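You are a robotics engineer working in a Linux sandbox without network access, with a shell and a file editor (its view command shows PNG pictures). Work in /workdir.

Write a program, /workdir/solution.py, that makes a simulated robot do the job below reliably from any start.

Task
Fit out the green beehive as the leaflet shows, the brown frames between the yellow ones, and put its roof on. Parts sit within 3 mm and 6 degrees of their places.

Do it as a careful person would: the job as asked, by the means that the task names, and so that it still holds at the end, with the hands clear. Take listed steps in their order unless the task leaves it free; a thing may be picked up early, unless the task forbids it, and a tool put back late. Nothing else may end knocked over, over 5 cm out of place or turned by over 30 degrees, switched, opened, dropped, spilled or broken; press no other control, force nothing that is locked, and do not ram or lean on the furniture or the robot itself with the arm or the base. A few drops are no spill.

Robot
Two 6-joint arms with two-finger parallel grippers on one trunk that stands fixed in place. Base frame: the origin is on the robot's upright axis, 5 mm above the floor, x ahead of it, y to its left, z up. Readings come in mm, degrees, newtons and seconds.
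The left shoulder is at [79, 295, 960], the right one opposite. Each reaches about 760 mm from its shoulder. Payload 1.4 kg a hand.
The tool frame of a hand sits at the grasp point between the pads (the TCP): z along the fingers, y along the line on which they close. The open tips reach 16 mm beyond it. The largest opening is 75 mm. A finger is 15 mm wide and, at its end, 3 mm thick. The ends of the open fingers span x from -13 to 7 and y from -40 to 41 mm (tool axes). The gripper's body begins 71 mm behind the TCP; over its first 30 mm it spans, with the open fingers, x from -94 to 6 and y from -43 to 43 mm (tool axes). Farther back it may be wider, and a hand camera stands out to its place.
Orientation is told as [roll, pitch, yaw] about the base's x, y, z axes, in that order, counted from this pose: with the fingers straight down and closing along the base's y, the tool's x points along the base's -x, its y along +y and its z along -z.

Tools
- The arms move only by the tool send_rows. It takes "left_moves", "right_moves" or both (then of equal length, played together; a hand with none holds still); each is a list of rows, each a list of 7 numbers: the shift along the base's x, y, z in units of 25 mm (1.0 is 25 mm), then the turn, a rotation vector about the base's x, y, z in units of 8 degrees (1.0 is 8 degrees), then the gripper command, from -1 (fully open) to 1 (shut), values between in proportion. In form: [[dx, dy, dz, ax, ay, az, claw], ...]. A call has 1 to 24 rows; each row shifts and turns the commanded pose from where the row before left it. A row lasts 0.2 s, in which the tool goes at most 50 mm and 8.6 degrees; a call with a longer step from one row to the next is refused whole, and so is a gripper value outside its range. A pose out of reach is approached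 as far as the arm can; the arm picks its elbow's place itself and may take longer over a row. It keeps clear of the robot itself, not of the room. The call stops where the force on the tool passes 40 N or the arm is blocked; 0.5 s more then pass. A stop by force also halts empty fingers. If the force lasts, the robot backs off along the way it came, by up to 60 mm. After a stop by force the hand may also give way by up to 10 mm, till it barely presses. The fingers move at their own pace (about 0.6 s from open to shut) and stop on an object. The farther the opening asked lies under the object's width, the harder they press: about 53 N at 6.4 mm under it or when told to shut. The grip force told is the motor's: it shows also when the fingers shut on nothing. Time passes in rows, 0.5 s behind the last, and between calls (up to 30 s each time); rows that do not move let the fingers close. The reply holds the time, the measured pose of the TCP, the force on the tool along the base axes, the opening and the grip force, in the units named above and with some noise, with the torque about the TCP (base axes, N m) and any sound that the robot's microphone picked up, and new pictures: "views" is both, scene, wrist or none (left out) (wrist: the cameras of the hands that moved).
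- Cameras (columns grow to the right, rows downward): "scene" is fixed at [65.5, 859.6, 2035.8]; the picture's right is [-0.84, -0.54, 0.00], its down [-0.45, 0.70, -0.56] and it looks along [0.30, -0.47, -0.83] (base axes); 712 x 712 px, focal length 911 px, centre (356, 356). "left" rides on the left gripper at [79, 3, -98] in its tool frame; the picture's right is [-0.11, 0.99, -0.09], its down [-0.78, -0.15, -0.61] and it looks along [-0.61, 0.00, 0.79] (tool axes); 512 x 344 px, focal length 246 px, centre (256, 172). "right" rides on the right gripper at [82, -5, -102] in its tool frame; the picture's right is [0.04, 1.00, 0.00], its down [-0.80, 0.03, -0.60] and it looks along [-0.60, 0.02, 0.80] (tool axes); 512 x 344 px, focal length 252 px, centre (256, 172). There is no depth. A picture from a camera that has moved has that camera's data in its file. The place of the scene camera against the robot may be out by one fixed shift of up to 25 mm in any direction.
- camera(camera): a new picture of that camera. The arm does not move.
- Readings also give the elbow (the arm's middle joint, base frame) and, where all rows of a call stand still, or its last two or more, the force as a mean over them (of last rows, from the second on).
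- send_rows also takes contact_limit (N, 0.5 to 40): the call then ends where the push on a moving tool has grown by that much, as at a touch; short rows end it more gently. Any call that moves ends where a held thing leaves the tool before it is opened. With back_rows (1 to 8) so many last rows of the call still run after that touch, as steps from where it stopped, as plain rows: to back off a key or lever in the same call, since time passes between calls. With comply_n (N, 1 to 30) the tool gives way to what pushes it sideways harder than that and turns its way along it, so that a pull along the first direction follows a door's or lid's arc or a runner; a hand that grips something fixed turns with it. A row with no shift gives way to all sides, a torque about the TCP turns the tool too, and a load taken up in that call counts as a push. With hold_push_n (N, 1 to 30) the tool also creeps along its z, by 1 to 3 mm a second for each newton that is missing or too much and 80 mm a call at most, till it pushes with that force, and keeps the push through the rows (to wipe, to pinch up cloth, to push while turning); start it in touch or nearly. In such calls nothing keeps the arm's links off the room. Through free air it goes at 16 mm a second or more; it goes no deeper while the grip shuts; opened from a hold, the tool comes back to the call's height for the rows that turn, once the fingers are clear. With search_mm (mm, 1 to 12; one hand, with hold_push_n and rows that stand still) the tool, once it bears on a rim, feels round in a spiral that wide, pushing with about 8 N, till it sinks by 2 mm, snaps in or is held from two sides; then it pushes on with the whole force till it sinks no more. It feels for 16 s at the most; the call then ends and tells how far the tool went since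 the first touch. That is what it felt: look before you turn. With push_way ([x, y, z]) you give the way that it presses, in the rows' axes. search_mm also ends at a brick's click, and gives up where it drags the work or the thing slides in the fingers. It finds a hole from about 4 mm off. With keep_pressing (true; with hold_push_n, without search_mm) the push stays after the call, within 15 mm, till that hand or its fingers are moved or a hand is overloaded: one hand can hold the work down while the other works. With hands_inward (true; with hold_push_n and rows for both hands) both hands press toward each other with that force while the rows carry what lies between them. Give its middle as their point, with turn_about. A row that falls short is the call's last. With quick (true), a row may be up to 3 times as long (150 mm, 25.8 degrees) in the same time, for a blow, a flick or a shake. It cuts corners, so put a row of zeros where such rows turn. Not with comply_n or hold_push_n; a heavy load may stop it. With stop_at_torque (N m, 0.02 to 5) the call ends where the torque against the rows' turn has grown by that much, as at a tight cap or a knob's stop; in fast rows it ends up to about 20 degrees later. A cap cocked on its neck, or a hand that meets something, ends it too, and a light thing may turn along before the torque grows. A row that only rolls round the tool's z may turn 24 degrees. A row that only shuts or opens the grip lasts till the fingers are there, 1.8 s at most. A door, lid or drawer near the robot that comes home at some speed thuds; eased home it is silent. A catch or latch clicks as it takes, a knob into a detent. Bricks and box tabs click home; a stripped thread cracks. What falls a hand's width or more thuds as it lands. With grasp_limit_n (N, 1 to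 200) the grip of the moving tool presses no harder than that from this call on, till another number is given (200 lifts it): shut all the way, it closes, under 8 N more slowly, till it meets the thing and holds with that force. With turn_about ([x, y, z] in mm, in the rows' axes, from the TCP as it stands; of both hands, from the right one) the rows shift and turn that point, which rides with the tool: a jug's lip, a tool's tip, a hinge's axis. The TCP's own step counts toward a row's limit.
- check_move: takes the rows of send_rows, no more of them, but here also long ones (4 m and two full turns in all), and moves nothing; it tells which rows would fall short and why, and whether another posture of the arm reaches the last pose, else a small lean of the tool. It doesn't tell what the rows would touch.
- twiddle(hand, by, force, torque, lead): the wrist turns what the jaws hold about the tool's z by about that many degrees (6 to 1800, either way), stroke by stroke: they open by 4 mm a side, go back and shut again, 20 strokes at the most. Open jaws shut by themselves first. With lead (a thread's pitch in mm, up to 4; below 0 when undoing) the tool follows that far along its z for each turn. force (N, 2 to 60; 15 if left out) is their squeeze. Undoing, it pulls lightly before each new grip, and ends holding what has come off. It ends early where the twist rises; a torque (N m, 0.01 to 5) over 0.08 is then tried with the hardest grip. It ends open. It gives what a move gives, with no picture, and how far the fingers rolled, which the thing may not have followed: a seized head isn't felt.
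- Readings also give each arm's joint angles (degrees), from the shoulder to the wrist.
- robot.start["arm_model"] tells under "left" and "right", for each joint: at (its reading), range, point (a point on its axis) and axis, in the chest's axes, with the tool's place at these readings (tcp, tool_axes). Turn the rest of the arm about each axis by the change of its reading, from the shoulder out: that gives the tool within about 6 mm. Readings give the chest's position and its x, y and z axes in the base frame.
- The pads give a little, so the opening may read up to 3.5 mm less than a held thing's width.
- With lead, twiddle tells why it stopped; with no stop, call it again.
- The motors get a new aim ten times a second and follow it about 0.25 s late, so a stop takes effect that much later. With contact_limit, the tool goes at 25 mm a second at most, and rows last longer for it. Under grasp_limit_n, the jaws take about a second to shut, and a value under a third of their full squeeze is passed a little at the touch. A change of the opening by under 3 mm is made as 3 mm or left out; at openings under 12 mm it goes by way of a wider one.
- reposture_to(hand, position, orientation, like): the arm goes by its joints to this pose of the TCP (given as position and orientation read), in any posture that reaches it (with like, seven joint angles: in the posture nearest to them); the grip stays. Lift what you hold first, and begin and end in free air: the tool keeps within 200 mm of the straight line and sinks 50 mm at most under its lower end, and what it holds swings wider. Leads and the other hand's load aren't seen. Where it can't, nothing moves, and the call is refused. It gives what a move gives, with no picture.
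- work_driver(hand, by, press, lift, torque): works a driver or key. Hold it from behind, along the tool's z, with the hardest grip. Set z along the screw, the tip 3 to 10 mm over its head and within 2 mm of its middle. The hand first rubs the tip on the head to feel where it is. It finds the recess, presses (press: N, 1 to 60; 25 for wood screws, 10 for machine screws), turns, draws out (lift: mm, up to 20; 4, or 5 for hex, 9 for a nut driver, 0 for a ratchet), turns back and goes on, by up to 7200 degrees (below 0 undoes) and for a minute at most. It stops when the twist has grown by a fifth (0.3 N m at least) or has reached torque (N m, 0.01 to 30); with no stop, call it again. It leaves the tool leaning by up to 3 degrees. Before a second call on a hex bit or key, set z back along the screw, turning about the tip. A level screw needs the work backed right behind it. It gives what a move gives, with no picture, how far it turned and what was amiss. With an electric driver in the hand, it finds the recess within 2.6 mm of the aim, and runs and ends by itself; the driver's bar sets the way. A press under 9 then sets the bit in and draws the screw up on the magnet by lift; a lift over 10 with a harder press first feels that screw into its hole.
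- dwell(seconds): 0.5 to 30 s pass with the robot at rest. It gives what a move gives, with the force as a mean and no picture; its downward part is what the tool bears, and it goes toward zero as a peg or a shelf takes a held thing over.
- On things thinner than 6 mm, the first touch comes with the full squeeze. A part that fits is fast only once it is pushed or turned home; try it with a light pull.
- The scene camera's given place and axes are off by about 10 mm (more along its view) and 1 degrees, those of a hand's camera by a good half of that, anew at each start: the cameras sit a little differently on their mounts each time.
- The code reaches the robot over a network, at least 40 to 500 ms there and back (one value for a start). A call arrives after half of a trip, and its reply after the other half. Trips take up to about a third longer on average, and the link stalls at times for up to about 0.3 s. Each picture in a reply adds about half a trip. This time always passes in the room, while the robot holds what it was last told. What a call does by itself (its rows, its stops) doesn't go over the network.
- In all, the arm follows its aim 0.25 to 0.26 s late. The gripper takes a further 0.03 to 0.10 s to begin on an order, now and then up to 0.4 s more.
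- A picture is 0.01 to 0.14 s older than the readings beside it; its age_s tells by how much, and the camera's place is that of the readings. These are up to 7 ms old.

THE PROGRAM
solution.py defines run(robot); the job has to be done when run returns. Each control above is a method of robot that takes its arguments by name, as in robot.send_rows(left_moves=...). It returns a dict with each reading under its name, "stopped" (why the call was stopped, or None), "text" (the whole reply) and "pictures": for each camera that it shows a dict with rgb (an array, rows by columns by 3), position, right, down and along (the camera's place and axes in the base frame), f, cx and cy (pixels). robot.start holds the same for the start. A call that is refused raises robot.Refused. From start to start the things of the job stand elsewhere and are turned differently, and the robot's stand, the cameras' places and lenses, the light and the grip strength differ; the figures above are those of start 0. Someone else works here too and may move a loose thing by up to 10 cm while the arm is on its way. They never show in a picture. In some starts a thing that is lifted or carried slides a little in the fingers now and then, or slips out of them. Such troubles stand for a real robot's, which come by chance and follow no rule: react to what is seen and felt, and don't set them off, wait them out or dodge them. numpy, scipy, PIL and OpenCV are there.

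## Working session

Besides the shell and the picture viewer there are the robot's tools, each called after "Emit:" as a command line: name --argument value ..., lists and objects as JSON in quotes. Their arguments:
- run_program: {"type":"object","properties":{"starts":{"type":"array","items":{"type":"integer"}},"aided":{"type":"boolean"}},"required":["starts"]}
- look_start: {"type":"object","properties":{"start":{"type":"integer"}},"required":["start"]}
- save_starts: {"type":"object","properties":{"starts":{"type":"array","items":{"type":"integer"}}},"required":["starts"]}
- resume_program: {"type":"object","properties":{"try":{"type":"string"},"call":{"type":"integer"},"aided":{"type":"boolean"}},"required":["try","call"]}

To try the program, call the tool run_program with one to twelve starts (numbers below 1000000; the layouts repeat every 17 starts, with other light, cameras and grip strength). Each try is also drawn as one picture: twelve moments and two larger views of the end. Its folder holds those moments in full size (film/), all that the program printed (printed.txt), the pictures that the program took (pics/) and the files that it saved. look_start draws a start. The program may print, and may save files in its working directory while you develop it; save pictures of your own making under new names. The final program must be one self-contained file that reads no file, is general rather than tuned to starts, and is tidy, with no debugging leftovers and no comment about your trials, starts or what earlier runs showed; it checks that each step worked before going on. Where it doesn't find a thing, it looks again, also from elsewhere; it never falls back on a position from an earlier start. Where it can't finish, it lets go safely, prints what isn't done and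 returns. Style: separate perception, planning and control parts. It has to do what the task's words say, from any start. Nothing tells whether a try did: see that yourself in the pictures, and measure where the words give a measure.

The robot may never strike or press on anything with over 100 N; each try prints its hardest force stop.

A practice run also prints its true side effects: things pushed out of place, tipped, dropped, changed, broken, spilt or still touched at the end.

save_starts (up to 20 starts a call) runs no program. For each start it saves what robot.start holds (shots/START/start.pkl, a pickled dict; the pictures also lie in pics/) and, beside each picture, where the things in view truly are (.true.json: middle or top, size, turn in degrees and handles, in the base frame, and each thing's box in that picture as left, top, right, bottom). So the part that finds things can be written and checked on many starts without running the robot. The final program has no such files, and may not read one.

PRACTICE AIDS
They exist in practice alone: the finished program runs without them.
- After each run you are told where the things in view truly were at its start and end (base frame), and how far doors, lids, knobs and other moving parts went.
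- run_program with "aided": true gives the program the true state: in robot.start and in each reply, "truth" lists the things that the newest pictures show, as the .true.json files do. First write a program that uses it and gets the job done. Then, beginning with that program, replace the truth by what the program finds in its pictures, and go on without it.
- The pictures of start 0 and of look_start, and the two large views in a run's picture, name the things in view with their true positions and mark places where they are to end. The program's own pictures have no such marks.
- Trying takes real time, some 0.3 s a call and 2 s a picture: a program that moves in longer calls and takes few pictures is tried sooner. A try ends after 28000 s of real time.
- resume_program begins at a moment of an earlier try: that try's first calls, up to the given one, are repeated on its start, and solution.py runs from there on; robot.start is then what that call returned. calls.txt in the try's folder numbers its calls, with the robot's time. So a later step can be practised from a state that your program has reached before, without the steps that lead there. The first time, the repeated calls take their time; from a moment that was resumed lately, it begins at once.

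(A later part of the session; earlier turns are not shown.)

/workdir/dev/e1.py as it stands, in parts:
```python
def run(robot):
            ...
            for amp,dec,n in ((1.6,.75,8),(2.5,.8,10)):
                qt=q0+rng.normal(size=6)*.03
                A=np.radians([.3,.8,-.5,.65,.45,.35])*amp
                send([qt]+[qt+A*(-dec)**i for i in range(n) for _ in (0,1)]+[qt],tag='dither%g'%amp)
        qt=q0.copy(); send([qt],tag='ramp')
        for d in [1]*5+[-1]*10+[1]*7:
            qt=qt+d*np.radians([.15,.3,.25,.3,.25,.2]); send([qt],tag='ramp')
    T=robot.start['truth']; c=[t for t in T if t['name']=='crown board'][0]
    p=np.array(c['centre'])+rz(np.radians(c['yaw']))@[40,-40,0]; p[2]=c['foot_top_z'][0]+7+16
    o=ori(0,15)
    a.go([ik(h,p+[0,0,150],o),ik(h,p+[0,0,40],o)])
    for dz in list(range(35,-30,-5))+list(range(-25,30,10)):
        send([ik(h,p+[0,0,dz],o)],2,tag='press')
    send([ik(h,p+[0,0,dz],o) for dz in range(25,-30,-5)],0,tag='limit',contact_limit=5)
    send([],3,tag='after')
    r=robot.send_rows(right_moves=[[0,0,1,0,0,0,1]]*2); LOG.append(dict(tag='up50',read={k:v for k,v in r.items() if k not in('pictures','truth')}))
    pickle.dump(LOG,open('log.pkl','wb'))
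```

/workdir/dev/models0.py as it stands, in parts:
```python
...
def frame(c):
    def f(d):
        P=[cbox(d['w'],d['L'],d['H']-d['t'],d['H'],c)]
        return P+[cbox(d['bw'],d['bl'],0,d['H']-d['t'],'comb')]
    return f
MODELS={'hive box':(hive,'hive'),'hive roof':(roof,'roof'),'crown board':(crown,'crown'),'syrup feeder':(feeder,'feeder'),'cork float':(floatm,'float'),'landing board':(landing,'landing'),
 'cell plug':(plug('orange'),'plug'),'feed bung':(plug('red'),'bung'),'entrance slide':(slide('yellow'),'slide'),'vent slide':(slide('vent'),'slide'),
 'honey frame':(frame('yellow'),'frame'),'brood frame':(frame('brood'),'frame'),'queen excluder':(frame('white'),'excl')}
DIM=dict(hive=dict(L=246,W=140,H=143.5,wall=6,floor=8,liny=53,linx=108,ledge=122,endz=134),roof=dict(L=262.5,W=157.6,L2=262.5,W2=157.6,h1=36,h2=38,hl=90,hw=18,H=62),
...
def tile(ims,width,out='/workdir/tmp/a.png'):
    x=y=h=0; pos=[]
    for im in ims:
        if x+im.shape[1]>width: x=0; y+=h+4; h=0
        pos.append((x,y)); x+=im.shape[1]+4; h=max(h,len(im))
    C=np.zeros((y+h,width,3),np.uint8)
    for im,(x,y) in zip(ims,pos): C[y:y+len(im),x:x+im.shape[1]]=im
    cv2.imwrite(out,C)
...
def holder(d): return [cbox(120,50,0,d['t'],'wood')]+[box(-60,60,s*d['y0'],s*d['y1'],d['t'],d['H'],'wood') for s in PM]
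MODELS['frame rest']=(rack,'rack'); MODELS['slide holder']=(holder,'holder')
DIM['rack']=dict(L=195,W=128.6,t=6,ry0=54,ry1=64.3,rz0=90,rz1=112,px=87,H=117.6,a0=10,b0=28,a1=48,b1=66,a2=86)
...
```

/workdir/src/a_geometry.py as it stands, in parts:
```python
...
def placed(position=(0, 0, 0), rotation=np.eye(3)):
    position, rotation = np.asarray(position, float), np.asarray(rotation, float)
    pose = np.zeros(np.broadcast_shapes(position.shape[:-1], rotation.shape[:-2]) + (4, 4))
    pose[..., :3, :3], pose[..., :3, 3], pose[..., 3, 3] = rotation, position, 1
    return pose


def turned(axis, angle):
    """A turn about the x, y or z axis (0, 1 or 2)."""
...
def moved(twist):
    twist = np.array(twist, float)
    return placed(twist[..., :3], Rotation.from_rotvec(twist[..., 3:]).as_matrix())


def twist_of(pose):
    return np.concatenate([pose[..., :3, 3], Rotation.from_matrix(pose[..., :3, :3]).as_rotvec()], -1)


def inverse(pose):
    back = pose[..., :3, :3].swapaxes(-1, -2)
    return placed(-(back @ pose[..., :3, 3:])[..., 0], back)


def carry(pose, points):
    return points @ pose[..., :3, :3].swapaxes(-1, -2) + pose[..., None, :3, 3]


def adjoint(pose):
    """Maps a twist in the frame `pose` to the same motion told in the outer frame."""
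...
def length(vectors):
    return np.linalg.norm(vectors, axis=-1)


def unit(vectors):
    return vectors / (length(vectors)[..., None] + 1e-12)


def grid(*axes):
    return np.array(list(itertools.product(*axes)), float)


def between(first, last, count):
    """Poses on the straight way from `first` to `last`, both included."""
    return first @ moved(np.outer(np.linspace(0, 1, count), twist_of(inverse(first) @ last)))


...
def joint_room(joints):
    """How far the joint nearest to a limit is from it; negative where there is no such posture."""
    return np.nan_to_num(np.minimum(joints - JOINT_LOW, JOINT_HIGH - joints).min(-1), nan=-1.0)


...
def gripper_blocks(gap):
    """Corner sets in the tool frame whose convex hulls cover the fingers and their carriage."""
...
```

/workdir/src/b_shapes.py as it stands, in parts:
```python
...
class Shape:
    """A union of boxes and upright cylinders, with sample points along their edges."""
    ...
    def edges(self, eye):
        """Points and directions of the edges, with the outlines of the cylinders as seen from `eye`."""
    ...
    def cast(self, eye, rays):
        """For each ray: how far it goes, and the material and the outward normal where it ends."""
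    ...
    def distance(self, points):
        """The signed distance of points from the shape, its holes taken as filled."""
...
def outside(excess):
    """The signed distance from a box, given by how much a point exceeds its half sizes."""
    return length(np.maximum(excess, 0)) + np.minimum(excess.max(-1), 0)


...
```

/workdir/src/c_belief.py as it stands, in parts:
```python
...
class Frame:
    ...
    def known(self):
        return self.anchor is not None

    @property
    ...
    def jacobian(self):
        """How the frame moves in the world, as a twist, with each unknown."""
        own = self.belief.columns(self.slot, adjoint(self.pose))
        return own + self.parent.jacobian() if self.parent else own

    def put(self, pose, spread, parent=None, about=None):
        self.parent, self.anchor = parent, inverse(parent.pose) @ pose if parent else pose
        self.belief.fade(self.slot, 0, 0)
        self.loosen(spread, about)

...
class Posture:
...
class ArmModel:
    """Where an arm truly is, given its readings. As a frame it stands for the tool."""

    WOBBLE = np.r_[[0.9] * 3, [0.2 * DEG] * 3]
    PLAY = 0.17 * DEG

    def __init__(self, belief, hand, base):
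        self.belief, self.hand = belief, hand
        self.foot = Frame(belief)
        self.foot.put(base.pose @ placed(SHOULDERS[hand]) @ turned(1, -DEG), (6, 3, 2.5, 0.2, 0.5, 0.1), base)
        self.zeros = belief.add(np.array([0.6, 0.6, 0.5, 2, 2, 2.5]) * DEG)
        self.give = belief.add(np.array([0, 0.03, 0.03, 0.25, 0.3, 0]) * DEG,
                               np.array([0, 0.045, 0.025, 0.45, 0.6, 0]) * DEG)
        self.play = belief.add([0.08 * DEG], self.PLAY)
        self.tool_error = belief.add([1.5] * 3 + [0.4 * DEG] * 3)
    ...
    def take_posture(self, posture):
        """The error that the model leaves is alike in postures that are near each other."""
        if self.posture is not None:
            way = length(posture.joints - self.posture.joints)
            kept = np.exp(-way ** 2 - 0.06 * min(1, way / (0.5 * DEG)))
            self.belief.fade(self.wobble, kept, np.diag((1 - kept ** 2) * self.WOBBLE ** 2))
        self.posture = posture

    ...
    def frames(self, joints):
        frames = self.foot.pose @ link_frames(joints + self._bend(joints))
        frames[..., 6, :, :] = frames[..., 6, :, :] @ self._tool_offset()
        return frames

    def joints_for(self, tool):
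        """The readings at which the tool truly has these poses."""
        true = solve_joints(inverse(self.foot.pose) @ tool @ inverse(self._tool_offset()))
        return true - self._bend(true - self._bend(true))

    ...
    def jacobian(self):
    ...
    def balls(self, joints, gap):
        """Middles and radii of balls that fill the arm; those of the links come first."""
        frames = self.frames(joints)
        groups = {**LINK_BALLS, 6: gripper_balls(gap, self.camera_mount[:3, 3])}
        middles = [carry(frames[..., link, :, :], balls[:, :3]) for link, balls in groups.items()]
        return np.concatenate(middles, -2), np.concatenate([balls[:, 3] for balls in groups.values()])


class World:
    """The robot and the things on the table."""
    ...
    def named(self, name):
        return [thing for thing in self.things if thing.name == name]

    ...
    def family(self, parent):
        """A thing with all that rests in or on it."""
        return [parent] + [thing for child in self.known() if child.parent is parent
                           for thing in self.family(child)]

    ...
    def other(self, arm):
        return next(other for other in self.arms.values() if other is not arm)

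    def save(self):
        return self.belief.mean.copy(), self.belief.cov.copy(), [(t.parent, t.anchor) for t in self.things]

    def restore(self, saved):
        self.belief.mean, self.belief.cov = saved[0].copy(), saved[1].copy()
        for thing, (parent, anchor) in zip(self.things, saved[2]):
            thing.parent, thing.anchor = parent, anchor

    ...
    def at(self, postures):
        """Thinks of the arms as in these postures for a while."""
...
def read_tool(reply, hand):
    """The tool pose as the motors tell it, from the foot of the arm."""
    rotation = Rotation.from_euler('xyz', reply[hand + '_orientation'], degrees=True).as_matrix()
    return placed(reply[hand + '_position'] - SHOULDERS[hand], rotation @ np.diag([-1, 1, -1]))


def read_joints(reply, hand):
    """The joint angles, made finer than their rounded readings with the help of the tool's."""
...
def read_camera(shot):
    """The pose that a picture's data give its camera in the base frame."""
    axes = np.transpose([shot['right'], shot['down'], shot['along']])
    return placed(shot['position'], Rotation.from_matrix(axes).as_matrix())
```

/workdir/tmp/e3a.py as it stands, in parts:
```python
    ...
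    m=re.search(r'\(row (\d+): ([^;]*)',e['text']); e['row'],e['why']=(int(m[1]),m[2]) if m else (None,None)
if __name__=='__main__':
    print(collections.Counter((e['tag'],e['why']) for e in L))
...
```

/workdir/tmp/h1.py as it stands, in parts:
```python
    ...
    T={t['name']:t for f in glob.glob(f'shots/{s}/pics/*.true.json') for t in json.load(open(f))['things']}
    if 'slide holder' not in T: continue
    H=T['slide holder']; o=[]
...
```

```bash
cd /workdir; cat > src/d_vision.py <<'E'


# ======================================================================================================
# Perception: pictures and the edges in them
# ======================================================================================================

# A surface is a material on a face that is turned up (even index) or is not (odd index).
SURFACE_MEAN = np.array([look[side] for look in MATERIALS.values() for side in (0, 1)], np.float32)
SURFACE_SPREAD = np.repeat(np.array([look[2] for look in MATERIALS.values()], np.float32), 2, 0)
TABLE_SURFACE, ROBOT_SURFACE = 0, 2 * MATERIAL_INDEX['robot']
LOOK_AXES = np.array([[1 / 3, 1, 0], [1 / 3, -1, 1], [1 / 3, 0, -1]], np.float32)


def look_of(colours):
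    return np.log(np.clip(colours, 0, 1) + np.float32(0.08)) @ LOOK_AXES


class Picture:
    """A picture from a camera that sits at `mount` on `carrier`, an arm or a fixed frame."""

    def __init__(self, shot, carrier, mount, postures=None):
        self.colours = cv2.GaussianBlur(np.asarray(shot['rgb'], np.float32) / 255, (0, 0), 0.6)
        self.focal, self.centre = shot['f'], np.array([shot['cx'], shot['cy']]) - 0.5
        self.size = np.array(self.colours.shape[1::-1])
        self.carrier, self.mount, self.postures = carrier, mount, postures
        self.hidden = np.zeros(self.colours.shape[:2], np.uint8)
        self.surface_mean = SURFACE_MEAN.copy()

    @property
    def pose(self):
        return self.carrier.pose @ self.mount

    def pixels(self, points):
        """Where points that are given in the camera's frame show."""
        return points[..., :2] / np.maximum(points[..., 2:], 1) * self.focal + self.centre

    def rays(self, pixels):
        return unit(np.c_[(pixels - self.centre) / self.focal, np.ones(len(pixels))])

    def shows(self, points):
        pixels = self.pixels(points)
        inside = (points[:, 2] > 30) & (pixels > 4).all(1) & (pixels < self.size - 5).all(1)
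        columns, rows = pixels[inside].astype(int).T
        inside[inside] = self.hidden[rows, columns] == 0
        return inside

    def sample(self, pixels, manner=cv2.INTER_LINEAR):
        return cv2.remap(self.colours, pixels.astype(np.float32), None, manner, borderMode=cv2.BORDER_REPLICATE)

    def likeness(self, looks, surface):
        apart = (((looks - self.surface_mean[surface]) / SURFACE_SPREAD[surface]) ** 2).sum(-1)
        # Whatever lies beyond the table counts as table, so any colour is a little like it.
        return 1 / np.square(np.square(1 + apart / 8)) + np.float32(0.06) * (surface == TABLE_SURFACE)

    def rather(self, looks, surface, rival):
        """From 0 to 1: how much the looks are those of `surface` and not of `rival`."""
        own = self.likeness(looks, surface)
        return own / (own + 0.3 * self.likeness(looks, rival) + 0.04)

    def hide_block(self, corners, rim):
        corners = corners[corners[:, 2] > 10]
        if len(corners) > 2:
            hull = cv2.convexHull(np.round(self.pixels(corners)).astype(np.int32))
            cv2.fillConvexPoly(self.hidden, hull, 1)
            cv2.polylines(self.hidden, [hull], True, 1, 2 * rim)

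    def hide_robot(self, world):
        view = inverse(self.pose)
        for arm in world.arms.values():
            own = arm is self.carrier
            for block in gripper_blocks(arm.posture.gap):
                self.hide_block(carry(view @ arm.pose, block), 3 if own else 5)
            middles, radii = arm.balls(arm.posture.joints, arm.posture.gap)
            for middle, radius in zip(carry(view, middles), radii):
                if middle[2] > 1.2 * radius and radius > (35 if own else 8):
                    self.hide_block(middle + 1.1 * radius * unit(grid(*[(-1, 0, 1)] * 3)), 1)
        self.hide_block(carry(view @ world.base.pose, grid(*np.linspace(*TRUNK, 9).T)), 1)

    def learn_table_colour(self):
        points = carry(inverse(self.pose), grid(range(280, 760, 12), range(-450, 500, 12), [0]))
        points = points[self.shows(points)]
        if len(points) > 150:
            looks = look_of(self.sample(self.pixels(points)[None]))[0]
            usual = self.likeness(looks, TABLE_SURFACE) - 0.059
            for _ in range(6):
                weights = (self.likeness(looks, TABLE_SURFACE) - 0.059) ** 2 * usual ** 0.2 * np.exp(looks[:, 0])
                self.surface_mean[TABLE_SURFACE, 1:] = weights @ looks[:, 1:] / weights.sum()


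def cast_rays(eye, rays, scene):
    """How far each ray goes among the (thing, pose) pairs of `scene`, and the surface that it meets."""
    depths = np.where(rays[:, 2] < 0, (eye[2] + 2) / np.maximum(-rays[:, 2], 1e-3), 1e6)
    normals, materials = np.tile(Z, (len(rays), 1)), np.zeros(len(rays), int)
    for thing, pose in scene:
        rotation, scale = pose[:3, :3], thing.scale
        to_middle, radius = pose[:3, 3] + rotation @ thing.shape.middle * scale - eye, thing.shape.radius * scale
        along = rays @ to_middle
        near = np.flatnonzero((to_middle @ to_middle - along ** 2 < radius ** 2)
                              & (along > -radius) & (along - radius < depths))
        if len(near):
            depth, material, normal = thing.shape.cast((eye - pose[:3, 3]) @ rotation / scale,
                                                       rays[near] @ rotation)
            first = depth * scale < depths[near]
            near = near[first]
            depths[near], materials[near], normals[near] = depth[first] * scale, material[first], \
                normal[first] @ rotation.T
    return depths, 2 * materials + (normals[:, 2] < 0.6), normals


class Outline:
    """The edge points that a thing at `pose` would show, about `spacing` pixels apart.

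    Each has its place on the thing, its pixel, the direction across the edge, the surfaces `width`
    pixels to either side, and a weight that is small where another edge runs close by.
    """

    def __init__(self, picture, camera, thing, pose, scene, width=2.2, spacing=4.0):
        self.picture, self.thing = picture, thing
        view, eye = inverse(camera) @ pose, camera[:3, 3]
        points, ways = thing.shape.edges(inverse(view)[:3, 3] / thing.scale)
        seen = carry(view, points * thing.scale)
        pixels = picture.pixels(seen)
        along = picture.pixels(seen + ways @ view[:3, :3].T) - pixels
        thinned = (np.arange(len(points)) * 0.618) % 1 < length(along) * Shape.SPACING / spacing
        keep = np.flatnonzero(thinned & picture.shows(seen))
        keep = keep[cast_rays(eye, unit(seen[keep]) @ camera[:3, :3].T, scene)[0] > length(seen[keep]) - 0.6]
        across = unit(along[keep]) @ [[0, 1], [-1, 0]]
        probes = np.vstack([pixels[keep] + across * step for step in (-width, -0.4, 0.4, width)])
        depths, surfaces, normals = cast_rays(eye, picture.rays(probes) @ camera[:3, :3].T, scene)
        depths, surfaces, normals = depths.reshape(4, -1), surfaces.reshape(4, -1), normals.reshape(4, -1, 3)
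        new_material = np.diff(surfaces // 2, axis=0) != 0
        new_face = new_material | (length(np.diff(normals, axis=0)) > 0.5)
        weights = np.where(~new_face[0] & ~new_face[2], 1, 0.25 * (new_material[1] & (new_material.sum(0) == 1)))
        real = (new_face[1] | (np.abs(depths[1] - depths[2]) > 25)) & (weights > 0)
        self.points, self.pixels, self.across = points[keep][real], pixels[keep][real], across[real]
        self.sides, self.weights = surfaces[[0, 3]][:, real], weights[real] * np.where(new_material[1], 1, 0.5)[real]


def side_evidence(picture, sides, before, after):
    """From 0 to 1: whether these colours are those expected before and after an edge."""
    return (picture.rather(look_of(before), sides[0], sides[1]) + 0.04) \
        * (picture.rather(look_of(after), sides[1], sides[0]) + 0.04)


def rough_scores(outline, pixels, width):
    """For many placings (rows of `pixels`) of an outline: the summed evidence of edges within `width`."""
    before, after = (outline.picture.sample(pixels + side * width * outline.across) for side in BOTH_WAYS)
    contrast = (length(before - after) / (0.25 + np.maximum(before, after).max(-1))) ** 2
    return (side_evidence(outline.picture, outline.sides, before, after) * contrast / (contrast + 0.01)) \
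        @ outline.weights


class Matches:
    """The few best edges that the picture has across each point of an outline, up to `reach` pixels off."""

    def __init__(self, outline, reach):
        self.outline = outline
        step = 0.5 if reach < 8 else 1.0
        rim = round(2.5 / step)
        offsets = np.arange(-int(reach / step) - rim, int(reach / step) + rim + 1) * step
        line = outline.pixels[:, None] + outline.across[:, None] * offsets[:, None]
        along = outline.across[:, None, ::-1] * (1, -1)
        colours = sum(outline.picture.sample(line + along * aside, cv2.INTER_CUBIC) for aside in (-1.2, 0, 1.2)) / 3
        slope = length(np.gradient(colours, step, axis=1))
        before, here, after = (slope[:, rim + i:len(offsets) - rim + i] for i in (-1, 0, 1))
        contrast = (here / (0.25 + colours[:, rim:-rim].max(2))) ** 2
        evidence = side_evidence(outline.picture, outline.sides[..., None], colours[:, :-2 * rim],
                                 colours[:, 2 * rim:])
        evidence *= contrast / (contrast + 0.002) * (here >= before) * (here > after)
        peaks = offsets[rim:-rim] + step * np.clip((before - after) / np.minimum(before + after - 2 * here, -1e-9),
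                                                   -1, 1) / 2
        best = np.argsort(-evidence, 1)[:, :4]
        self.offsets, self.evidence = np.take_along_axis(peaks, best, 1), np.take_along_axis(evidence, best, 1)

    def pull(self, pixels, blur):
        """For the points now at `pixels`: how far off the edges lie, and how much each counts."""
        misses = self.offsets - ((pixels - self.outline.pixels) * self.outline.across).sum(1)[:, None]
        odds = self.evidence * np.exp(-0.5 * (misses / blur) ** 2)
        total = odds.sum(1)
        return (odds * misses).sum(1) / (total + 1e-12), total / (total + 0.1) * self.outline.weights

    def slopes(self, seen):
        """How far across its edge each point moves in the picture for a mm in the camera's frame."""
        across = self.outline.across
        return np.c_[across, -(across * seen[:, :2]).sum(1) / seen[:, 2]] * self.outline.picture.focal / seen[:, 2:]


def find_camera_mount(shots, told):
    """Where a hand's camera sits in the tool frame, from pictures of its open fingers."""
    picture = Picture({**shots[0], 'rgb': np.mean([shot['rgb'] for shot in shots], 0)}, None, told)
    z, back, front, thickness = FINGER.T
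    rim = np.vstack([np.c_[front, FULL_GAP / 2 + thickness, z][::-1], np.c_[back, 0 * z + FULL_GAP / 2, z][:5]])
    half = np.vstack([np.linspace(a, b, 9)[1:-1] for a, b in zip(rim, rim[1:])])
    ways = np.repeat(unit(np.diff(rim, axis=0)), 7, 0)
    points, ways = np.vstack([half, half * (1, -1, 1)]), np.vstack([ways, ways * (-1, 1, -1)])

    def outline_from(mount):
        pixels, ahead = (picture.pixels(carry(inverse(mount), spots)) for spots in (points, points + ways))
        return SimpleNamespace(picture=picture, pixels=pixels, across=unit(ahead - pixels) @ [[0, 1], [-1, 0]],
                               sides=np.tile([[ROBOT_SURFACE], [TABLE_SURFACE]], len(points)),
                               weights=np.ones(len(points)))

    mounts = placed(grid(np.arange(-22, 23, 2), np.arange(-14, 15, 2), np.arange(-22, 23, 2))) @ told
    mount = mounts[rough_scores(outline_from(told), picture.pixels(carry(inverse(mounts), points)), 4).argmax()]
    stiffness = np.diag([6.0 ** -2] * 3 + [(0.3 * DEG) ** -2] * 3)
    for reach in (7, 3):
        matches = Matches(outline_from(mount), reach)
        for blur in np.geomspace(0.5 * reach, 0.8, 6):
            seen = carry(inverse(mount), points)
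            misses, weights = matches.pull(picture.pixels(seen), blur)
            slopes = -np.c_[matches.slopes(seen), np.cross(seen, matches.slopes(seen))]
            weighted = slopes.T * weights * 0.3 / blur ** 2
            mount = mount @ moved(np.linalg.solve(weighted @ slopes + stiffness,
                                                  weighted @ misses - stiffness @ twist_of(inverse(told) @ mount)))
    return mount


# ======================================================================================================
# Perception: following the things, and finding them
# ======================================================================================================

@dataclass
class Support:
    """How many edge points of a thing were expected in a picture, and how many were found."""
    expected: float = 0.0
    found: float = 0.0

    def __add__(self, other):
        return Support(self.expected + other.expected, self.found + other.found)

    @property
    def share(self):
        return self.found / (self.expected + 2)


def total(supports):
    return sum(supports, Support())


class Tracker:
    """Corrects the belief by the edges that a picture shows."""

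    def __init__(self, world):
        self.world, self.belief = world, world.belief
        self.random = np.random.default_rng(0)

    def outlines(self, picture, things, **manner):
        camera, poses = picture.pose, {thing: thing.pose for thing in self.world.known()}
        outlines = [Outline(picture, camera, thing, poses[thing], poses.items(), **manner) for thing in things]
        return [outline for outline in outlines if outline.weights.sum() > 4]

    def absorb(self, picture, things=None):
        """Returns each thing's Support. A picture that fits badly as a whole leaves the belief as it was."""
        with self.world.at(picture.postures):
            outlines = self.outlines(picture, things or self.world.known())
            links = {outline.thing: self._link(picture, outline.thing) for outline in outlines}
            doubts = {outline.thing: self._doubt(outline, links[outline.thing]) for outline in outlines}
            before, supports, things = self.belief.mean.copy(), {}, list(links)
            if not things:
                return supports
            if max(doubts.values()) > 4:
                self._align_roughly(picture, {thing: links[thing] for thing in things if doubts[thing] > 3},
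                                    max(doubts.values()))
            for reach in (7, 3):
                matches = [Matches(outline, reach) for outline in self.outlines(picture, things)]
                for blur in np.geomspace(0.45 * reach, 0.8, 5):
                    gain = self._step(picture, matches, links, blur, before, supports)
                things = [thing for thing in things if supports.get(thing, Support()).share > 0.25]
            if total(supports.values()).share > 0.3:
                self.belief.cov = (gain + gain.T) / 2
            else:
                self.belief.mean = before
            return supports

    def _link(self, picture, thing):
        """How the thing's pose against the camera, about its middle, and its size go with the unknowns."""
        motion = adjoint(inverse(thing.middle_pose)) @ (thing.jacobian() - picture.carrier.jacobian())
        return np.vstack([motion, self.belief.columns(thing.scale_slot, [[1]])])

    def _doubt(self, outline, link):
        """By about how many pixels the outline may be off."""
        thing, picture = outline.thing, outline.picture
        variances = np.diag(link @ self.belief.cov @ link.T)
        spread = np.sqrt(variances[:3].sum() + variances[3:].sum() * thing.shape.radius ** 2 / 2)
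        return spread * picture.focal / max(length(thing.middle - picture.pose[:3, 3]), thing.shape.radius)

    def _align_roughly(self, picture, links, doubt):
        """Moves the mean to the best of many draws from the belief, drawn ever closer round the best."""
        values, vectors = np.linalg.eigh(self.belief.cov)
        root, view = vectors * np.sqrt(np.maximum(values, 0)), inverse(picture.pose)
        spread, best = 1.2, np.zeros((1, len(root)))
        outlines = self.outlines(picture, list(links), width=4, spacing=9)
        while spread * doubt > 1.5:
            draws = np.vstack([best, np.resize(best, (400, len(root)))
                               + spread * self.random.normal(size=(400, len(root))) @ root.T])
            scores = np.zeros(len(draws))
            for outline in outlines:
                thing, changes = outline.thing, draws @ links[outline.thing].T
                points = outline.points * (thing.scale + changes[:, 6:, None]) - thing.shape.middle * thing.scale
                pixels = picture.pixels(carry(view @ thing.middle_pose @ moved(changes[:, :6]), points))
                scores += rough_scores(outline, pixels, np.clip(0.4 * spread * doubt, 2.5, 8))
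            spread, best = 0.6 * spread, draws[np.argsort(-scores)[:8]]
        self.belief.mean = self.belief.mean + best[0]

    def _step(self, picture, all_matches, links, blur, before, supports):
        """One Gauss-Newton step of the Kalman update; returns the covariance that would follow."""
        belief, view = self.belief, inverse(picture.pose)
        information, push = np.zeros_like(belief.cov), np.zeros_like(before)
        for matches in all_matches:
            outline, thing = matches.outline, matches.outline.thing
            to_camera, arms = view @ thing.middle_pose, (outline.points - thing.shape.middle) * thing.scale
            seen = carry(to_camera, arms)
            misses, weights = matches.pull(picture.pixels(seen), blur)
            supports[thing] = Support(outline.weights.sum(), weights.sum())
            slopes = matches.slopes(seen) @ to_camera[:3, :3]
            slopes = np.c_[slopes, np.cross(arms, slopes), (slopes * outline.points).sum(1)]
            weighted = slopes.T * weights / blur ** 2
            # The edge points of one thing err together by this much, however many they are.
            common = (0.15 + 0.2 * length(to_camera[:3, 3]) / picture.focal) \
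                / np.r_[1, 1, 1, [thing.shape.radius] * 3, thing.shape.radius / 2]
            weighted = links[thing].T @ np.linalg.solve(np.eye(7) + weighted @ slopes * common ** 2, weighted)
            information += weighted @ slopes @ links[thing]
            push += weighted @ misses
        gain = np.linalg.solve(np.eye(len(before)) + belief.cov @ information, belief.cov)
        belief.mean = before + gain @ (push + information @ (belief.mean - before))
        return gain


WORK_AREA = np.array([[200.0, -620], [860, 680]])


class Finder:
    """Looks for a thing, with all that rests in it, where the belief does not have it."""

    CELL = 5.0

    def __init__(self, world, tracker):
        self.world, self.tracker = world, tracker

    def find(self, thing, pictures, area=WORK_AREA, rests=(np.eye(4),), beacon=None):
        """Puts the thing where the pictures show it and returns True, or changes nothing.

        `rests` are the ways in which it may lie on the table. The first hint is the colour of `beacon`,
        which is the thing itself or one that rests in it.
        """
        world, start = self.world, self.world.save()
        best_share, best = 0.45, None
        for guess, views in self._guesses(thing, beacon or thing, pictures, area, rests):
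            thing.put(guess, np.array([1, 1, 0, 0, 0, 0]) * (2 + thing.shape.radius / 20) + (0, 0, 0, 0, 0, 6))
            group = world.family(thing)
            support = total(total(self.tracker.absorb(picture, group).values()) for picture in views)
            if support.share > best_share and support.found > 15:
                best_share, best = support.share, world.save()
            world.restore(start)
            if best_share > 0.66:
                break
        world.restore(best or start)
        return best is not None

    def _guesses(self, thing, beacon, pictures, area, rests):
        """The likeliest poses, best first, each with the pictures that show it well."""
        world, start = self.world, self.world.save()
        thing.put(np.eye(4), np.zeros(6))
        group = {member: member.pose for member in world.family(thing)}
        to_beacon = placed(-beacon.middle * (1, 1, 0)) if beacon is not thing else np.eye(4)
        world.restore(start)
        scene = [(other, other.pose) for other in world.known() if other not in group]
        cameras = {}
        for picture in pictures:
            with world.at(picture.postures):
                cameras[picture] = picture.pose
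        guesses = []
        for rest in rests:
            for spot in self._spots(beacon, rest @ group[beacon], cameras, scene, area):
                views = self._best_views(spot, thing.shape.radius, cameras, scene)
                score, pose = self._best_pose(group, thing.shape.radius, spot, rest @ to_beacon, views, scene)
                guesses.append((score, pose, list(views)))
        return [guess[1:] for guess in sorted(guesses, key=lambda guess: -guess[0])[:3] if guess[0] > 0.1]

    @staticmethod
    def _visible(points, picture, camera, scene):
        visible = picture.shows(carry(inverse(camera), points))
        ways = points[visible] - camera[:3, 3]
        visible[visible] = cast_rays(camera[:3, 3], unit(ways), scene)[0] > length(ways) - 3
        return visible

    def _spots(self, thing, pose, cameras, scene, area):
        """Places where the colour of the thing's first solid shows at that solid's height."""
        shape, surface = thing.shape, 2 * thing.shape.material[0]
        corners = carry(pose, grid(*zip(shape.low[0], shape.high[0])) * thing.scale)
        xs, ys = (np.arange(low, high, self.CELL) for low, high in area.T)
        points = grid(xs, ys, [corners[:, 2].max()])
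        votes, counts = np.zeros(len(points)), np.full(len(points), 0.5)
        for picture, camera in cameras.items():
            index = np.flatnonzero(self._visible(points, picture, camera, scene))
            columns, rows = picture.pixels(carry(inverse(camera), points[index])).astype(int).T
            looks = look_of(picture.colours[rows, columns])
            behind = cast_rays(camera[:3, 3], unit(points[index] - camera[:3, 3]), scene)[1]
            own = np.maximum(picture.likeness(looks, surface), 0.5 * picture.likeness(looks, surface + 1))
            votes[index] += own / (own + 2 * picture.likeness(looks, behind) + 0.1)
            counts[index] += 1
        size = np.sqrt(np.ptp(corners[:, :2], axis=0).prod())
        heat = cv2.GaussianBlur((votes / counts).reshape(len(xs), -1), (0, 0), size / 3 / self.CELL).ravel()
        spots, least = [], max(0.35 * heat.max(), 0.03)
        while len(spots) < 4 and heat.max() > least:
            spots.append(points[heat.argmax()])
            heat[length(points - spots[-1]) < 0.5 * size + 20] = 0
        return spots

    def _best_views(self, spot, radius, cameras, scene):
        round_it = spot + grid((-1, 0, 1), (-1, 0, 1), [0]) * radius / 2

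        def worth(picture):
            way = cameras[picture][:3, 3] - spot
            return self._visible(round_it, picture, cameras[picture], scene).mean() ** 2 \
                * picture.focal / length(way) * (0.5 + unit(way)[2])
        return {picture: cameras[picture] for picture in sorted(cameras, key=worth, reverse=True)[:3]}

    @staticmethod
    def _best_pose(group, radius, spot, rest, views, scene):
        """Tries all headings and a grid of shifts round the spot."""
        step = 2 + radius / 18
        shifts = grid(range(-4, 5), range(-4, 5), [0]) * step
        symmetric = all((member.shape.kind == POST).all() for member in group) and abs(rest[2, 2]) > 0.9
        best = 0, None
        for heading in np.arange(0, 1 if symmetric else 360, 15) * DEG:
            pose = placed(spot * (1, 1, 0)) @ turned(2, heading) @ rest
            members = [(member, pose @ place) for member, place in group.items()]
            found, expected = np.zeros(len(shifts)), 6
            for picture, camera in views.items():
                width = np.clip(0.8 * step * picture.focal / length(spot - camera[:3, 3]), 2.5, 7)
                for member, place in members:
                    outline = Outline(picture, camera, member, place, members + scene, width, 2 * width)
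                    if len(outline.points):
                        seen = carry(inverse(camera), carry(place, outline.points * member.scale) + shifts[:, None])
                        found += rough_scores(outline, picture.pixels(seen), width)
                        expected += outline.weights.sum()
            if found.max() / expected > best[0]:
                best = found.max() / expected, placed(shifts[found.argmax()]) @ pose
        return best
E
python - <<'E'
import re
s=open('/workdir/src/c_belief.py').read()
s=s.replace("""        return self.anchor is not None
""","""        return self.anchor is not None and (self.parent is None or self.parent.known)
""").replace("""    PLAY = 0.17 * DEG
""","""    PLAY = 0.17 * DEG
    known = True
""")
open('/workdir/src/c_belief.py','w').write(s)
E
cat > build.py <<'E'
import sys,glob
s=''.join(open(f).read() for f in sorted(glob.glob('/workdir/src/*.py')))
open('/workdir/dev/sol.py','w').write(s)
if len(sys.argv)>1:
    for f in sys.argv[1:]:
        if f!='final': s+='\n\n'+open('/workdir/dev/'+f+'.py').read()
    open('/workdir/solution.py','w').write(s)
E
python build.py; cd dev; python -c "import sol; print({k:(len(s.edge_points),len(s.skin)) for k,s in sol.SHAPES.items()}); print(len(sol.World().belief.mean))"
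```

```text
{'hive': (8328, 1207), 'rack': (2996, 412), 'holder': (920, 120), 'landing board': (356, 64), 'entrance slide': (296, 55), 'vent slide': (296, 55), 'feeder': (1704, 192), 'float': (304, 54), 'excluder': (712, 82), 'any frame': (716, 96), 'brood frame': (716, 96), 'honey frame': (716, 96), 'crown board': (1036, 158), 'feed bung': (216, 30), 'cell plug': (158, 24), 'roof': (2016, 222)}
178
```

```bash
cd /workdir; cat > src/e_planning.py <<'E'


# ======================================================================================================
# Planning: room to move
# ======================================================================================================

LINK_BALL_COUNT = sum(len(balls) for balls in LINK_BALLS.values())
UPPER_ARM_COUNT = len(LINK_BALLS[1])
OUTWARD = np.array([[np.cos(angle), np.sin(angle), -0.45] for angle in np.arange(-40, 61, 20) * DEG])


class Room:
    """Tells how near an arm, with what it holds, comes to anything else.

    `poses` overrides where things are (None: nowhere). `load` is the held thing and its pose in the tool.
    """

    FAR = 40.0

    def __init__(self, world, arm, gap, load=None, poses=None, mind_other_arm=True):
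        self.arm, self.gap = arm, gap
        poses = {**{thing: thing.pose for thing in world.known()}, **(poses or {})}
        self.things = [(thing, inverse(pose)) for thing, pose in poses.items()
                       if pose is not None and not (load and thing is load[0])]
        self.load = carry(load[1], load[0].shape.skin * load[0].scale) if load else None
        self.trunk = carry(world.base.pose, TRUNK)
        self.shoulder = carry(arm.foot.pose, np.outer((-60, -25, 5), Z))
        other = world.other(arm)
        self.other = other.balls(other.posture.joints, other.posture.gap) if mind_other_arm else None
        # What stands behind the kit is unknown, so a leaning fence keeps the arm over the kit.
        corners = [carry(thing.pose, grid(*thing.shape.bounds.T)) for thing in world.known()] or [[(750, 0, 0)]]
        self.fence = (np.vstack(corners + [[(450, 600, 0), (450, -600, 0)]])[:, :2] @ OUTWARD[:, :2].T).max(0) + 70

    def from_things(self, points, radii):
        gaps = np.minimum(points[..., 2], (self.fence - points @ OUTWARD.T).min(-1))
        gaps = np.minimum(gaps, outside(np.abs(points - self.trunk.mean(0)) - np.ptp(self.trunk, axis=0) / 2))
        gaps = np.minimum(gaps, self.FAR + radii)
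        for thing, back in self.things:
            shape, local = thing.shape, carry(back, points) / thing.scale
            near = (np.abs(local - shape.middle) - (shape.bounds[1] - shape.middle)).max(-1) * thing.scale < gaps
            gaps[near] = np.minimum(gaps[near], shape.distance(local[near]) * thing.scale)
        return gaps - radii

    def clearance(self, joints):
        """The least distance for each row of joint angles; bulky parts count as a little bigger."""
        middles, radii = self.arm.balls(joints, self.gap)
        bulky = radii > 15
        gaps = self.from_things(middles[:, UPPER_ARM_COUNT:], (radii + 4 * bulky)[UPPER_ARM_COUNT:]).min(1)
        hand = bulky & (np.arange(len(radii)) >= LINK_BALL_COUNT) | (np.arange(len(radii)) == LINK_BALL_COUNT)
        spots, sizes = middles[:, hand], radii[hand]
        if self.load is not None:
            load = carry(self.arm.frames(joints)[:, 6], self.load)
            gaps = np.minimum(gaps, self.from_things(load, 0).min(1))
            spots, sizes = np.concatenate([spots, load[:, ::4]], 1), np.r_[sizes, np.zeros(len(self.load[::4]))]
        own = np.concatenate([middles[:, :UPPER_ARM_COUNT], np.tile(self.shoulder, (len(joints), 1, 1))], 1)
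        gaps = np.minimum(gaps, ball_gaps(spots, sizes, own, np.full(own.shape[1], 50)))
        if self.other is not None:
            spots = np.concatenate([spots, middles[:, :LINK_BALL_COUNT]], 1)
            gaps = np.minimum(gaps, ball_gaps(spots, np.r_[sizes, radii[:LINK_BALL_COUNT]], *self.other))
        return gaps


def ball_gaps(middles, radii, other_middles, other_radii):
    squares = (middles ** 2).sum(-1)[..., None] + (other_middles ** 2).sum(-1)[..., None, :] \
        - 2 * middles @ other_middles.swapaxes(-1, -2)
    return (np.sqrt(np.abs(squares)) - radii[:, None] - other_radii).min((-1, -2))


def find_path(room, start, goal, random, margin=24.0):
    """Corners of a way through joint space that keeps the margin, except close to its ends; or None."""
    levers = np.array([550, 550, 400, 260, 200, 140])
    at_ends = np.minimum(room.clearance(np.array([start, goal])), margin) - 2

    def free_part(first, last):
        steps = np.linspace(first, last, int(length((last - first) * levers) / 20) + 2)
        needed = (at_ends + 0.12 * length((steps[:, None] - [start, goal]) * levers)).min(1)
        return steps[np.logical_and.accumulate(room.clearance(steps) >= np.minimum(needed, margin))]

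    def joins(first, last):
        steps = free_part(first, last)
        return len(steps) > 0 and np.allclose(steps[-1], last)

    def nearest(tree, joints):
        return min(tree, key=lambda branch: length((branch[-1] - joints) * levers))

    def shortened(corners):
        last = next((i for i in range(len(corners) - 1, 1, -1) if joins(corners[0], corners[i])), 1)
        return corners if len(corners) == 1 else [corners[0]] + shortened(corners[last:])

    if joins(start, goal):
        return [start, goal]
    trees = [[start]], [[goal]]
    for attempt in range(300):
        spread = min(0.06 + 0.008 * attempt, 0.6)
        target = start + (goal - start) * random.random() + spread * (random.normal(size=6) - (0, 0.7, 0.7, 0, 0, 0))
        target = np.clip(target, JOINT_LOW + 4 * DEG, JOINT_HIGH - 4 * DEG)
        side = attempt % 2
        branch = nearest(trees[side], target)
        steps = free_part(branch[-1], target)
        if len(steps) > 1:
            trees[side].append(branch + [steps[-1]])
            halves = [trees[side][-1], nearest(trees[1 - side], steps[-1])]
            if joins(steps[-1], halves[1][-1]):
                return shortened(halves[side] + halves[1 - side][::-1])
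    return None


# ======================================================================================================
# Planning: the leaflet's steps
# ======================================================================================================

@dataclass
class Pinch:
    """A place at which the pads can hold a part, the line on which they close, and the width there."""
    point: tuple
    across: np.ndarray
    width: float
    cost: float = 0.0


def round_pinches(height, diameter, cost=0.0):
    return [Pinch((0, 0, height), turned(2, angle)[:3, 0], diameter, cost) for angle in np.arange(0, 180, 15) * DEG]


def bar_pinches(top, width):
    return [Pinch((0, y, top - 7), X, width, abs(y) / 30) for y in (0, -22, 22, -48, 48)]


SLIDE_PINCHES = [Pinch((0, -14, 52), X, 13.4), Pinch((0, 0, 51), X, 40, 1), Pinch((0, 0, 12), X, 40, 1),
                 Pinch((0, 0, 9), Y, 4.1, 0.5), Pinch((0, -10, 53), Y, 23.9, 0.5)]
PINCHES = {
    'landing board': [Pinch((0, -21, 17.5), X, 29.2), Pinch((0, -21.2, 16), Y, 9.6, 1)],
    'entrance slide': SLIDE_PINCHES,
    'vent slide': SLIDE_PINCHES,
    'feeder': [Pinch((22.2 * side, y, 72), X, 2, abs(y) / 30) for side in BOTH_WAYS for y in (-15, 0, 15)],
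    'float': round_pinches(65, 11.8),
    'excluder': bar_pinches(117, 12.3),
    'brood frame': bar_pinches(106, 18),
    'honey frame': bar_pinches(106, 18),
    'crown board': [Pinch((0, 0, 19.5), X, 43.5), Pinch((0, 0, 19.5), Y, 15.3)],
    'feed bung': round_pinches(20, 39.3),
    'cell plug': round_pinches(20, 30.5),
    'roof': [Pinch((x, 0, 52.5), Y, 16, abs(x) / 10) for x in (0, -15, 15)],
}


@dataclass
class Seat:
    """Where a part belongs on its host, and the straight way in."""
    part: str
    host: str
    place: tuple
    gates: tuple  # at these distances before its place, the part enters a narrow opening
    turns: int = 1  # it fits at so many headings
    way_out: tuple = (0, 0, 1)

    def poses(self, world):
        host = world[self.host]
        return host.pose @ placed(np.multiply(self.place, host.scale)) \
            @ turned(2, np.arange(self.turns) * 2 * np.pi / self.turns)

    def exit(self, world):
        """From its place to where the part is clear of its host."""
        host = world[self.host]
        return host.pose[:3, :3] @ self.way_out * (self.gates[0] * host.scale + 16)


SEATS = [
    Seat('landing board', 'hive', (ENTRANCE_X, FRONT - 26, 8), (32.3,), way_out=(0, -1, 0)),
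    Seat('entrance slide', 'hive', (ENTRANCE_X, FRONT - 2.7, 21), (38,)),
    Seat('vent slide', 'hive', (VENT_X, FRONT - 2.7, 21), (38,)),
    Seat('feeder', 'hive', (79.3, 0, 49), (93.5, 23.5, 6.7), 2),
    Seat('float', 'feeder', (0, 0, 3), (90, 80.7), 2),
    Seat('excluder', 'hive', (40.3, 0, 15.5), (127, 103.5, 23.5, 6.7), 2),
    Seat('brood frame', 'hive', (-21.9, 0, 26.8), (115.7, 23.5, 6.7), 2),
    Seat('brood frame', 'hive', (-56, 0, 26.8), (115.7, 23.5, 6.7), 2),
    Seat('honey frame', 'hive', (12.2, 0, 26.8), (115.7, 23.5, 6.7), 2),
    Seat('honey frame', 'hive', (-90, 0, 26.8), (115.7, 23.5, 6.7), 2),
    Seat('crown board', 'hive', (0, 0, 135), (7.5,)),
    Seat('feed bung', 'crown board', FEED_HOLE + (-1,), (8,), 24),
    Seat('cell plug', 'crown board', CELL_HOLE + (-1,), (8,), 24),
    Seat('roof', 'hive', (0, 0, 130), (12.5,), 2),
]


# ======================================================================================================
# Planning: grasps
# ======================================================================================================

BACK_OFF = placed((-12, 0, -55))


@dataclass
class Grip:
    """A hand at a part: the tool's pose in the part's frame, and the width between the pads."""
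    arm: ArmModel
    tool: np.ndarray
    width: float
    cost: float = 0.0


def all_grips(arm, part):
    grips = []
    for pinch in PINCHES[part.name]:
        for across in (pinch.across, -pinch.across):
            down = -Z if abs(across[2]) < 0.5 else Y
            upright = placed(np.multiply(pinch.point, part.scale), np.c_[np.cross(across, down), across, down])
            grips += [Grip(arm, tool, pinch.width * part.scale, pinch.cost)
                      for tool in upright @ turned(1, np.arange(-180, 180, 4) * DEG) @ placed(-PAD_MIDDLE)]
    return grips


def posture_cost(joints):
    room = joint_room(joints) / DEG
    return np.where(room > 3, np.maximum(0, 16 - room) ** 2 / 50, np.inf)


class Planner:
    def __init__(self, world):
        self.world = world
        self.random = np.random.default_rng(0)

    def lift(self, part):
        """The way up that frees a part from what it rests in."""
        low = carry(part.pose, part.shape.skin * part.scale)[:, 2].min()
        around = part.parent.shape.bounds[1, 2] * part.parent.scale + part.parent.pose[2, 3] if part.parent else 0
        return Z * max(around - low + 16, 30)

    def rate(self, grips, part, pose, way_out):
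        """The cost of coming to the part at `pose` with each grip and taking it along `way_out`."""
        arm, widths = grips[0].arm, np.array([grip.width for grip in grips])
        tools = pose @ np.array([grip.tool for grip in grips])
        shares = np.linspace(0, 1, 2 + int(length(way_out) / 45))
        loaded = arm.joints_for(placed(shares[:, None, None] * way_out) @ tools)
        empty = arm.joints_for(tools @ between(np.eye(4), BACK_OFF, 3)[:, None])
        costs = posture_cost(np.concatenate([loaded, empty])).max(0)
        for width in np.unique(widths[np.isfinite(costs)]):
            some = np.isfinite(costs) & (widths == width)
            gaps = [Room(self.world, arm, width + extra, poses={part: at}, mind_other_arm=False)
                    .clearance(joints[:, some].reshape(-1, 6)).reshape(len(joints), -1)
                    for joints, extra, at in ((loaded, 0, None), (empty, 10, pose))]
            least = np.vstack(gaps).min(0)
            costs[some] += np.where(least > 0, np.maximum(0, 4 - least) / 2, np.inf) \
                + np.maximum(0, 15 - np.minimum(gaps[0][-1], gaps[1][-1])) / 8
        looking_down = -(tools @ arm.camera_mount)[:, 2, 2]
        return costs + 2 * (0.8 - np.minimum(looking_down, 0.8)) ** 2

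    def rate_seat(self, grips, part, seat):
        """For each grip: the least cost of putting the part in its seat, and the pose that it ends in."""
        poses, way_out = seat.poses(self.world), seat.exit(self.world)
        costs = np.array([self.rate(grips, part, pose, way_out) for pose in poses])
        return costs.min(0), poses[costs.argmin(0)]

    def usable(self, grips, costs):
        return [replace(grip, cost=grip.cost + cost) for grip, cost in zip(grips, costs) if np.isfinite(cost)]

    def picks(self, arm, part):
        grips = all_grips(arm, part)
        return self.usable(grips, self.rate(grips, part, part.pose, self.lift(part)))

    def placing(self, grips, part, seat):
        return self.usable(grips, self.rate_seat(grips, part, seat)[0]) if grips else []
E
cat > dev/tworld.py <<'E'
import sys,json,glob,pickle,time; sys.path.insert(0,'/workdir/dev')
from sol import *
np.set_printoptions(precision=2, suppress=True, linewidth=170)
NAMES={'hive box':'hive','hive roof':'roof','syrup feeder':'feeder','cork float':'float','queen excluder':'excluder','frame rest':'rack','slide holder':'holder'}
def truth_of(s):
    truth=[]
    for f in glob.glob(f'/workdir/shots/{s}/pics/*.true.json'):
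        for t in json.load(open(f))['things']:
            if not any(u['centre']==t['centre'] for u in truth): truth.append(t)
    return truth
def true_world(s):
    r=pickle.load(open(f'/workdir/shots/{s}/start.pkl','rb')); truth=truth_of(s); W=World()
    T={t['name']:t for t in truth}; table=T['hive box']['foot_top_z'][0]; sc=T['hive box']['size'][0]/246
    W.belief.mean[W.base.slot][2]=740-table; W.belief.mean[W['hive'].scale_slot]=sc
    for h,a in W.arms.items():
        a.take_posture(Posture(read_joints(r,h),75)); a.camera_mount=inverse(placed(SHOULDERS[h])@read_tool(r,h))@read_camera(r['pictures'][h])
    for t in truth:
        n=NAMES.get(t['name'],t['name'])
        if n not in SHAPES or 'slide' in n: continue
        b=W['any frame'] if 'frame' in n else W[n]; b.name=n
        b.put(placed(np.array(t['centre'])-table*Z)@turned(2,t['yaw']*DEG)@placed(-b.shape.middle*sc),np.zeros(6))
        if n not in('excluder','brood frame','honey frame'): b.anchor[2,3]=0
    if not W['rack'].known: W['rack'].put(W['excluder'].pose@placed(-W['excluder'].pose[2,3]*Z),np.zeros(6))
    for b in W.known():
        if 'frame' in b.name or b.name=='excluder': b.put(b.pose,np.zeros(6),W['rack'])
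    if not W['holder'].known and 'entrance slide' in T and 'vent slide' in T:
        a,b=np.array(T['entrance slide']['centre']),np.array(T['vent slide']['centre']); d=a-b
        W['holder'].put(placed((a+b)/2*[1,1,0])@turned(2,np.arctan2(d[1],d[0]))@placed((0,5.5,0)),np.zeros(6))
    if W['holder'].known:
        for n,x in(('entrance slide',30),('vent slide',-30)): W[n].put(W['holder'].pose@placed((x,4.5,6)),np.zeros(6),W['holder'])
    return W
if __name__=='__main__':
  for s in eval(sys.argv[1]):
    W=true_world(s); P=Planner(W); done=[]; out=[]; t0=time.time()
    for seat in SEATS:
        c=[t for t in W.named(seat.part) if t not in done and t.known]
        if not c: out.append('?'); continue
        best=None
        for part in c:
            picks={h:P.picks(a,part) for h,a in W.arms.items()}
            for h in picks:
                for g in P.placing(sorted(picks[h],key=lambda g:g.cost)[:60] if seat.turns>2 else picks[h],part,seat):
                    if best is None or g.cost<best[0].cost: best=g,part
        if best: g,part=best; out.append(f"{g.arm.hand[0]}{g.cost:.1f}/{np.degrees(np.arctan2(-g.tool[2,0],-g.tool[2,2])):.0f}")
        else: out.append('X'+''.join(h[0] for h in picks if picks[h])+'>'+''.join(h[0] for h,a in W.arms.items() if P.placing(all_grips(a,part),part,seat)))
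        part.put(seat.poses(W)[0],np.zeros(6),W[seat.host]); done.append(part)
    print(str(s).rjust(2),' '.join(o.ljust(8) for o in out),round(time.time()-t0),flush=True)
E
python build.py; python dev/tworld.py "range(17)"
```

```text
 0 Xlr>     Xl>lr    Xl>lr    l0.8/32  l1.7/36  Xr>l     r5.8/64  Xr>l     Xr>lr    Xr>      Xr>lr    l3.8/-40 l0.1/-24 l1.9/40  8
 1 Xlr>     Xlr>lr   r6.7/36  Xl>lr    Xlr>r    Xr>      r2.9/60  r5.8/64  r3.2/48  Xr>      Xr>lr    Xlr>lr   l2.0/44  Xl>r     17
 2 Xlr>lr   Xl>lr    Xl>lr    r0.5/24  r2.7/40  r2.4/28  r1.2/36  r1.5/40  r0.9/28  Xr>      r0.7/-36 r0.1/-24 r0.4/-36 Xl>r     7
 3 Xlr>lr   l3.6/40  Xl>lr    l1.3/44  r2.8/40  Xr>      r4.8/60  Xr>l     r4.7/52  Xr>      r8.0/48  Xlr>lr   l3.7/-32 Xl>      15
 4 r2.1/36  Xlr>lr   Xlr>r    Xl>r     r5.0/48  Xr>      r1.0/36  r1.0/36  r1.7/36  Xr>      l3.2/48  Xlr>r    r1.2/28  l4.0/48  16
 5 l2.3/36  Xlr>lr   Xlr>lr   r5.1/60  Xlr>r    Xr>      r1.3/40  r1.6/44  r2.3/40  Xr>      Xr>lr    r1.8/-40 Xlr>lr   Xl>l     17
 6 Xlr>lr   Xlr>lr   Xlr>lr   l1.0/36  l3.1/40  Xlr>     r2.6/56  r4.0/60  X>lr     X>       r3.4/48  Xlr>lr   l0.4/12  l1.1/24  18
 7 Xlr>     l2.5/44  l2.7/40  r0.7/32  Xl>r     Xr>      r2.0/48  r2.9/56  r2.2/44  Xr>      Xr>lr    r1.6/-32 Xlr>lr   Xl>r     16
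 8 l0.7/32  r3.6/40  l3.1/40  Xl>lr    Xlr>r    Xr>      r2.1/52  r3.5/60  r2.1/44  Xr>      r1.6/40  r0.8/-28 l1.4/40  Xl>r     8
 9 l1.9/32  r4.7/48  r2.9/44  Xl>r     r0.6/24  r3.5/32  r1.8/44  r2.2/48  r1.9/36  Xr>      r0.8/-36 r3.2/-28 l2.0/44  Xl>r     6
10 Xlr>lr   l5.4/40  l3.4/40  l2.8/56  r1.6/28  Xr>      r1.7/40  r2.3/44  r1.6/32  Xr>      Xr>lr    r0.7/-40 l1.7/36  Xl>r     7
11 r1.3/32  Xlr>lr   Xlr>lr   Xl>r     r1.1/32  Xr>      r1.8/44  r2.6/52  r2.0/40  Xr>      r4.6/-40 r2.2/-36 l5.2/40  Xl>      7
12 Xlr>lr   Xlr>lr   Xlr>lr   l1.8/48  l5.0/48  Xr>      r2.8/52  r3.6/56  r3.4/48  Xr>      l1.8/40  Xlr>lr   l0.5/-24 l1.2/36  16
13 Xlr>     l4.5/40  l4.2/40  l0.3/20  l0.6/20  Xr>      r6.0/64  Xr>l     r5.9/60  Xr>      l2.2/32  l0.6/-24 l0.1/-4  l1.0/20  7
14 Xlr>lr   l4.1/40  r4.2/44  Xlr>r    Xlr>r    Xr>      r1.4/36  r1.7/40  r1.9/32  Xr>      Xr>lr    r0.7/-40 l1.8/32  l5.7/56  8
15 Xlr>     Xlr>l    Xlr>lr   l7.9/60  l2.3/36  Xr>      Xr>l     Xr>l     Xr>l     Xr>      l5.6/48  r0.7/-16 l2.4/36  Xl>r     7
16 r3.2/36  Xlr>lr   Xlr>lr   l0.9/36  l2.3/40  Xlr>     Xr>lr    X>lr     r4.8/52  Xr>      l2.5/32  l1.4/-40 l0.7/-16 l1.9/28  7
```

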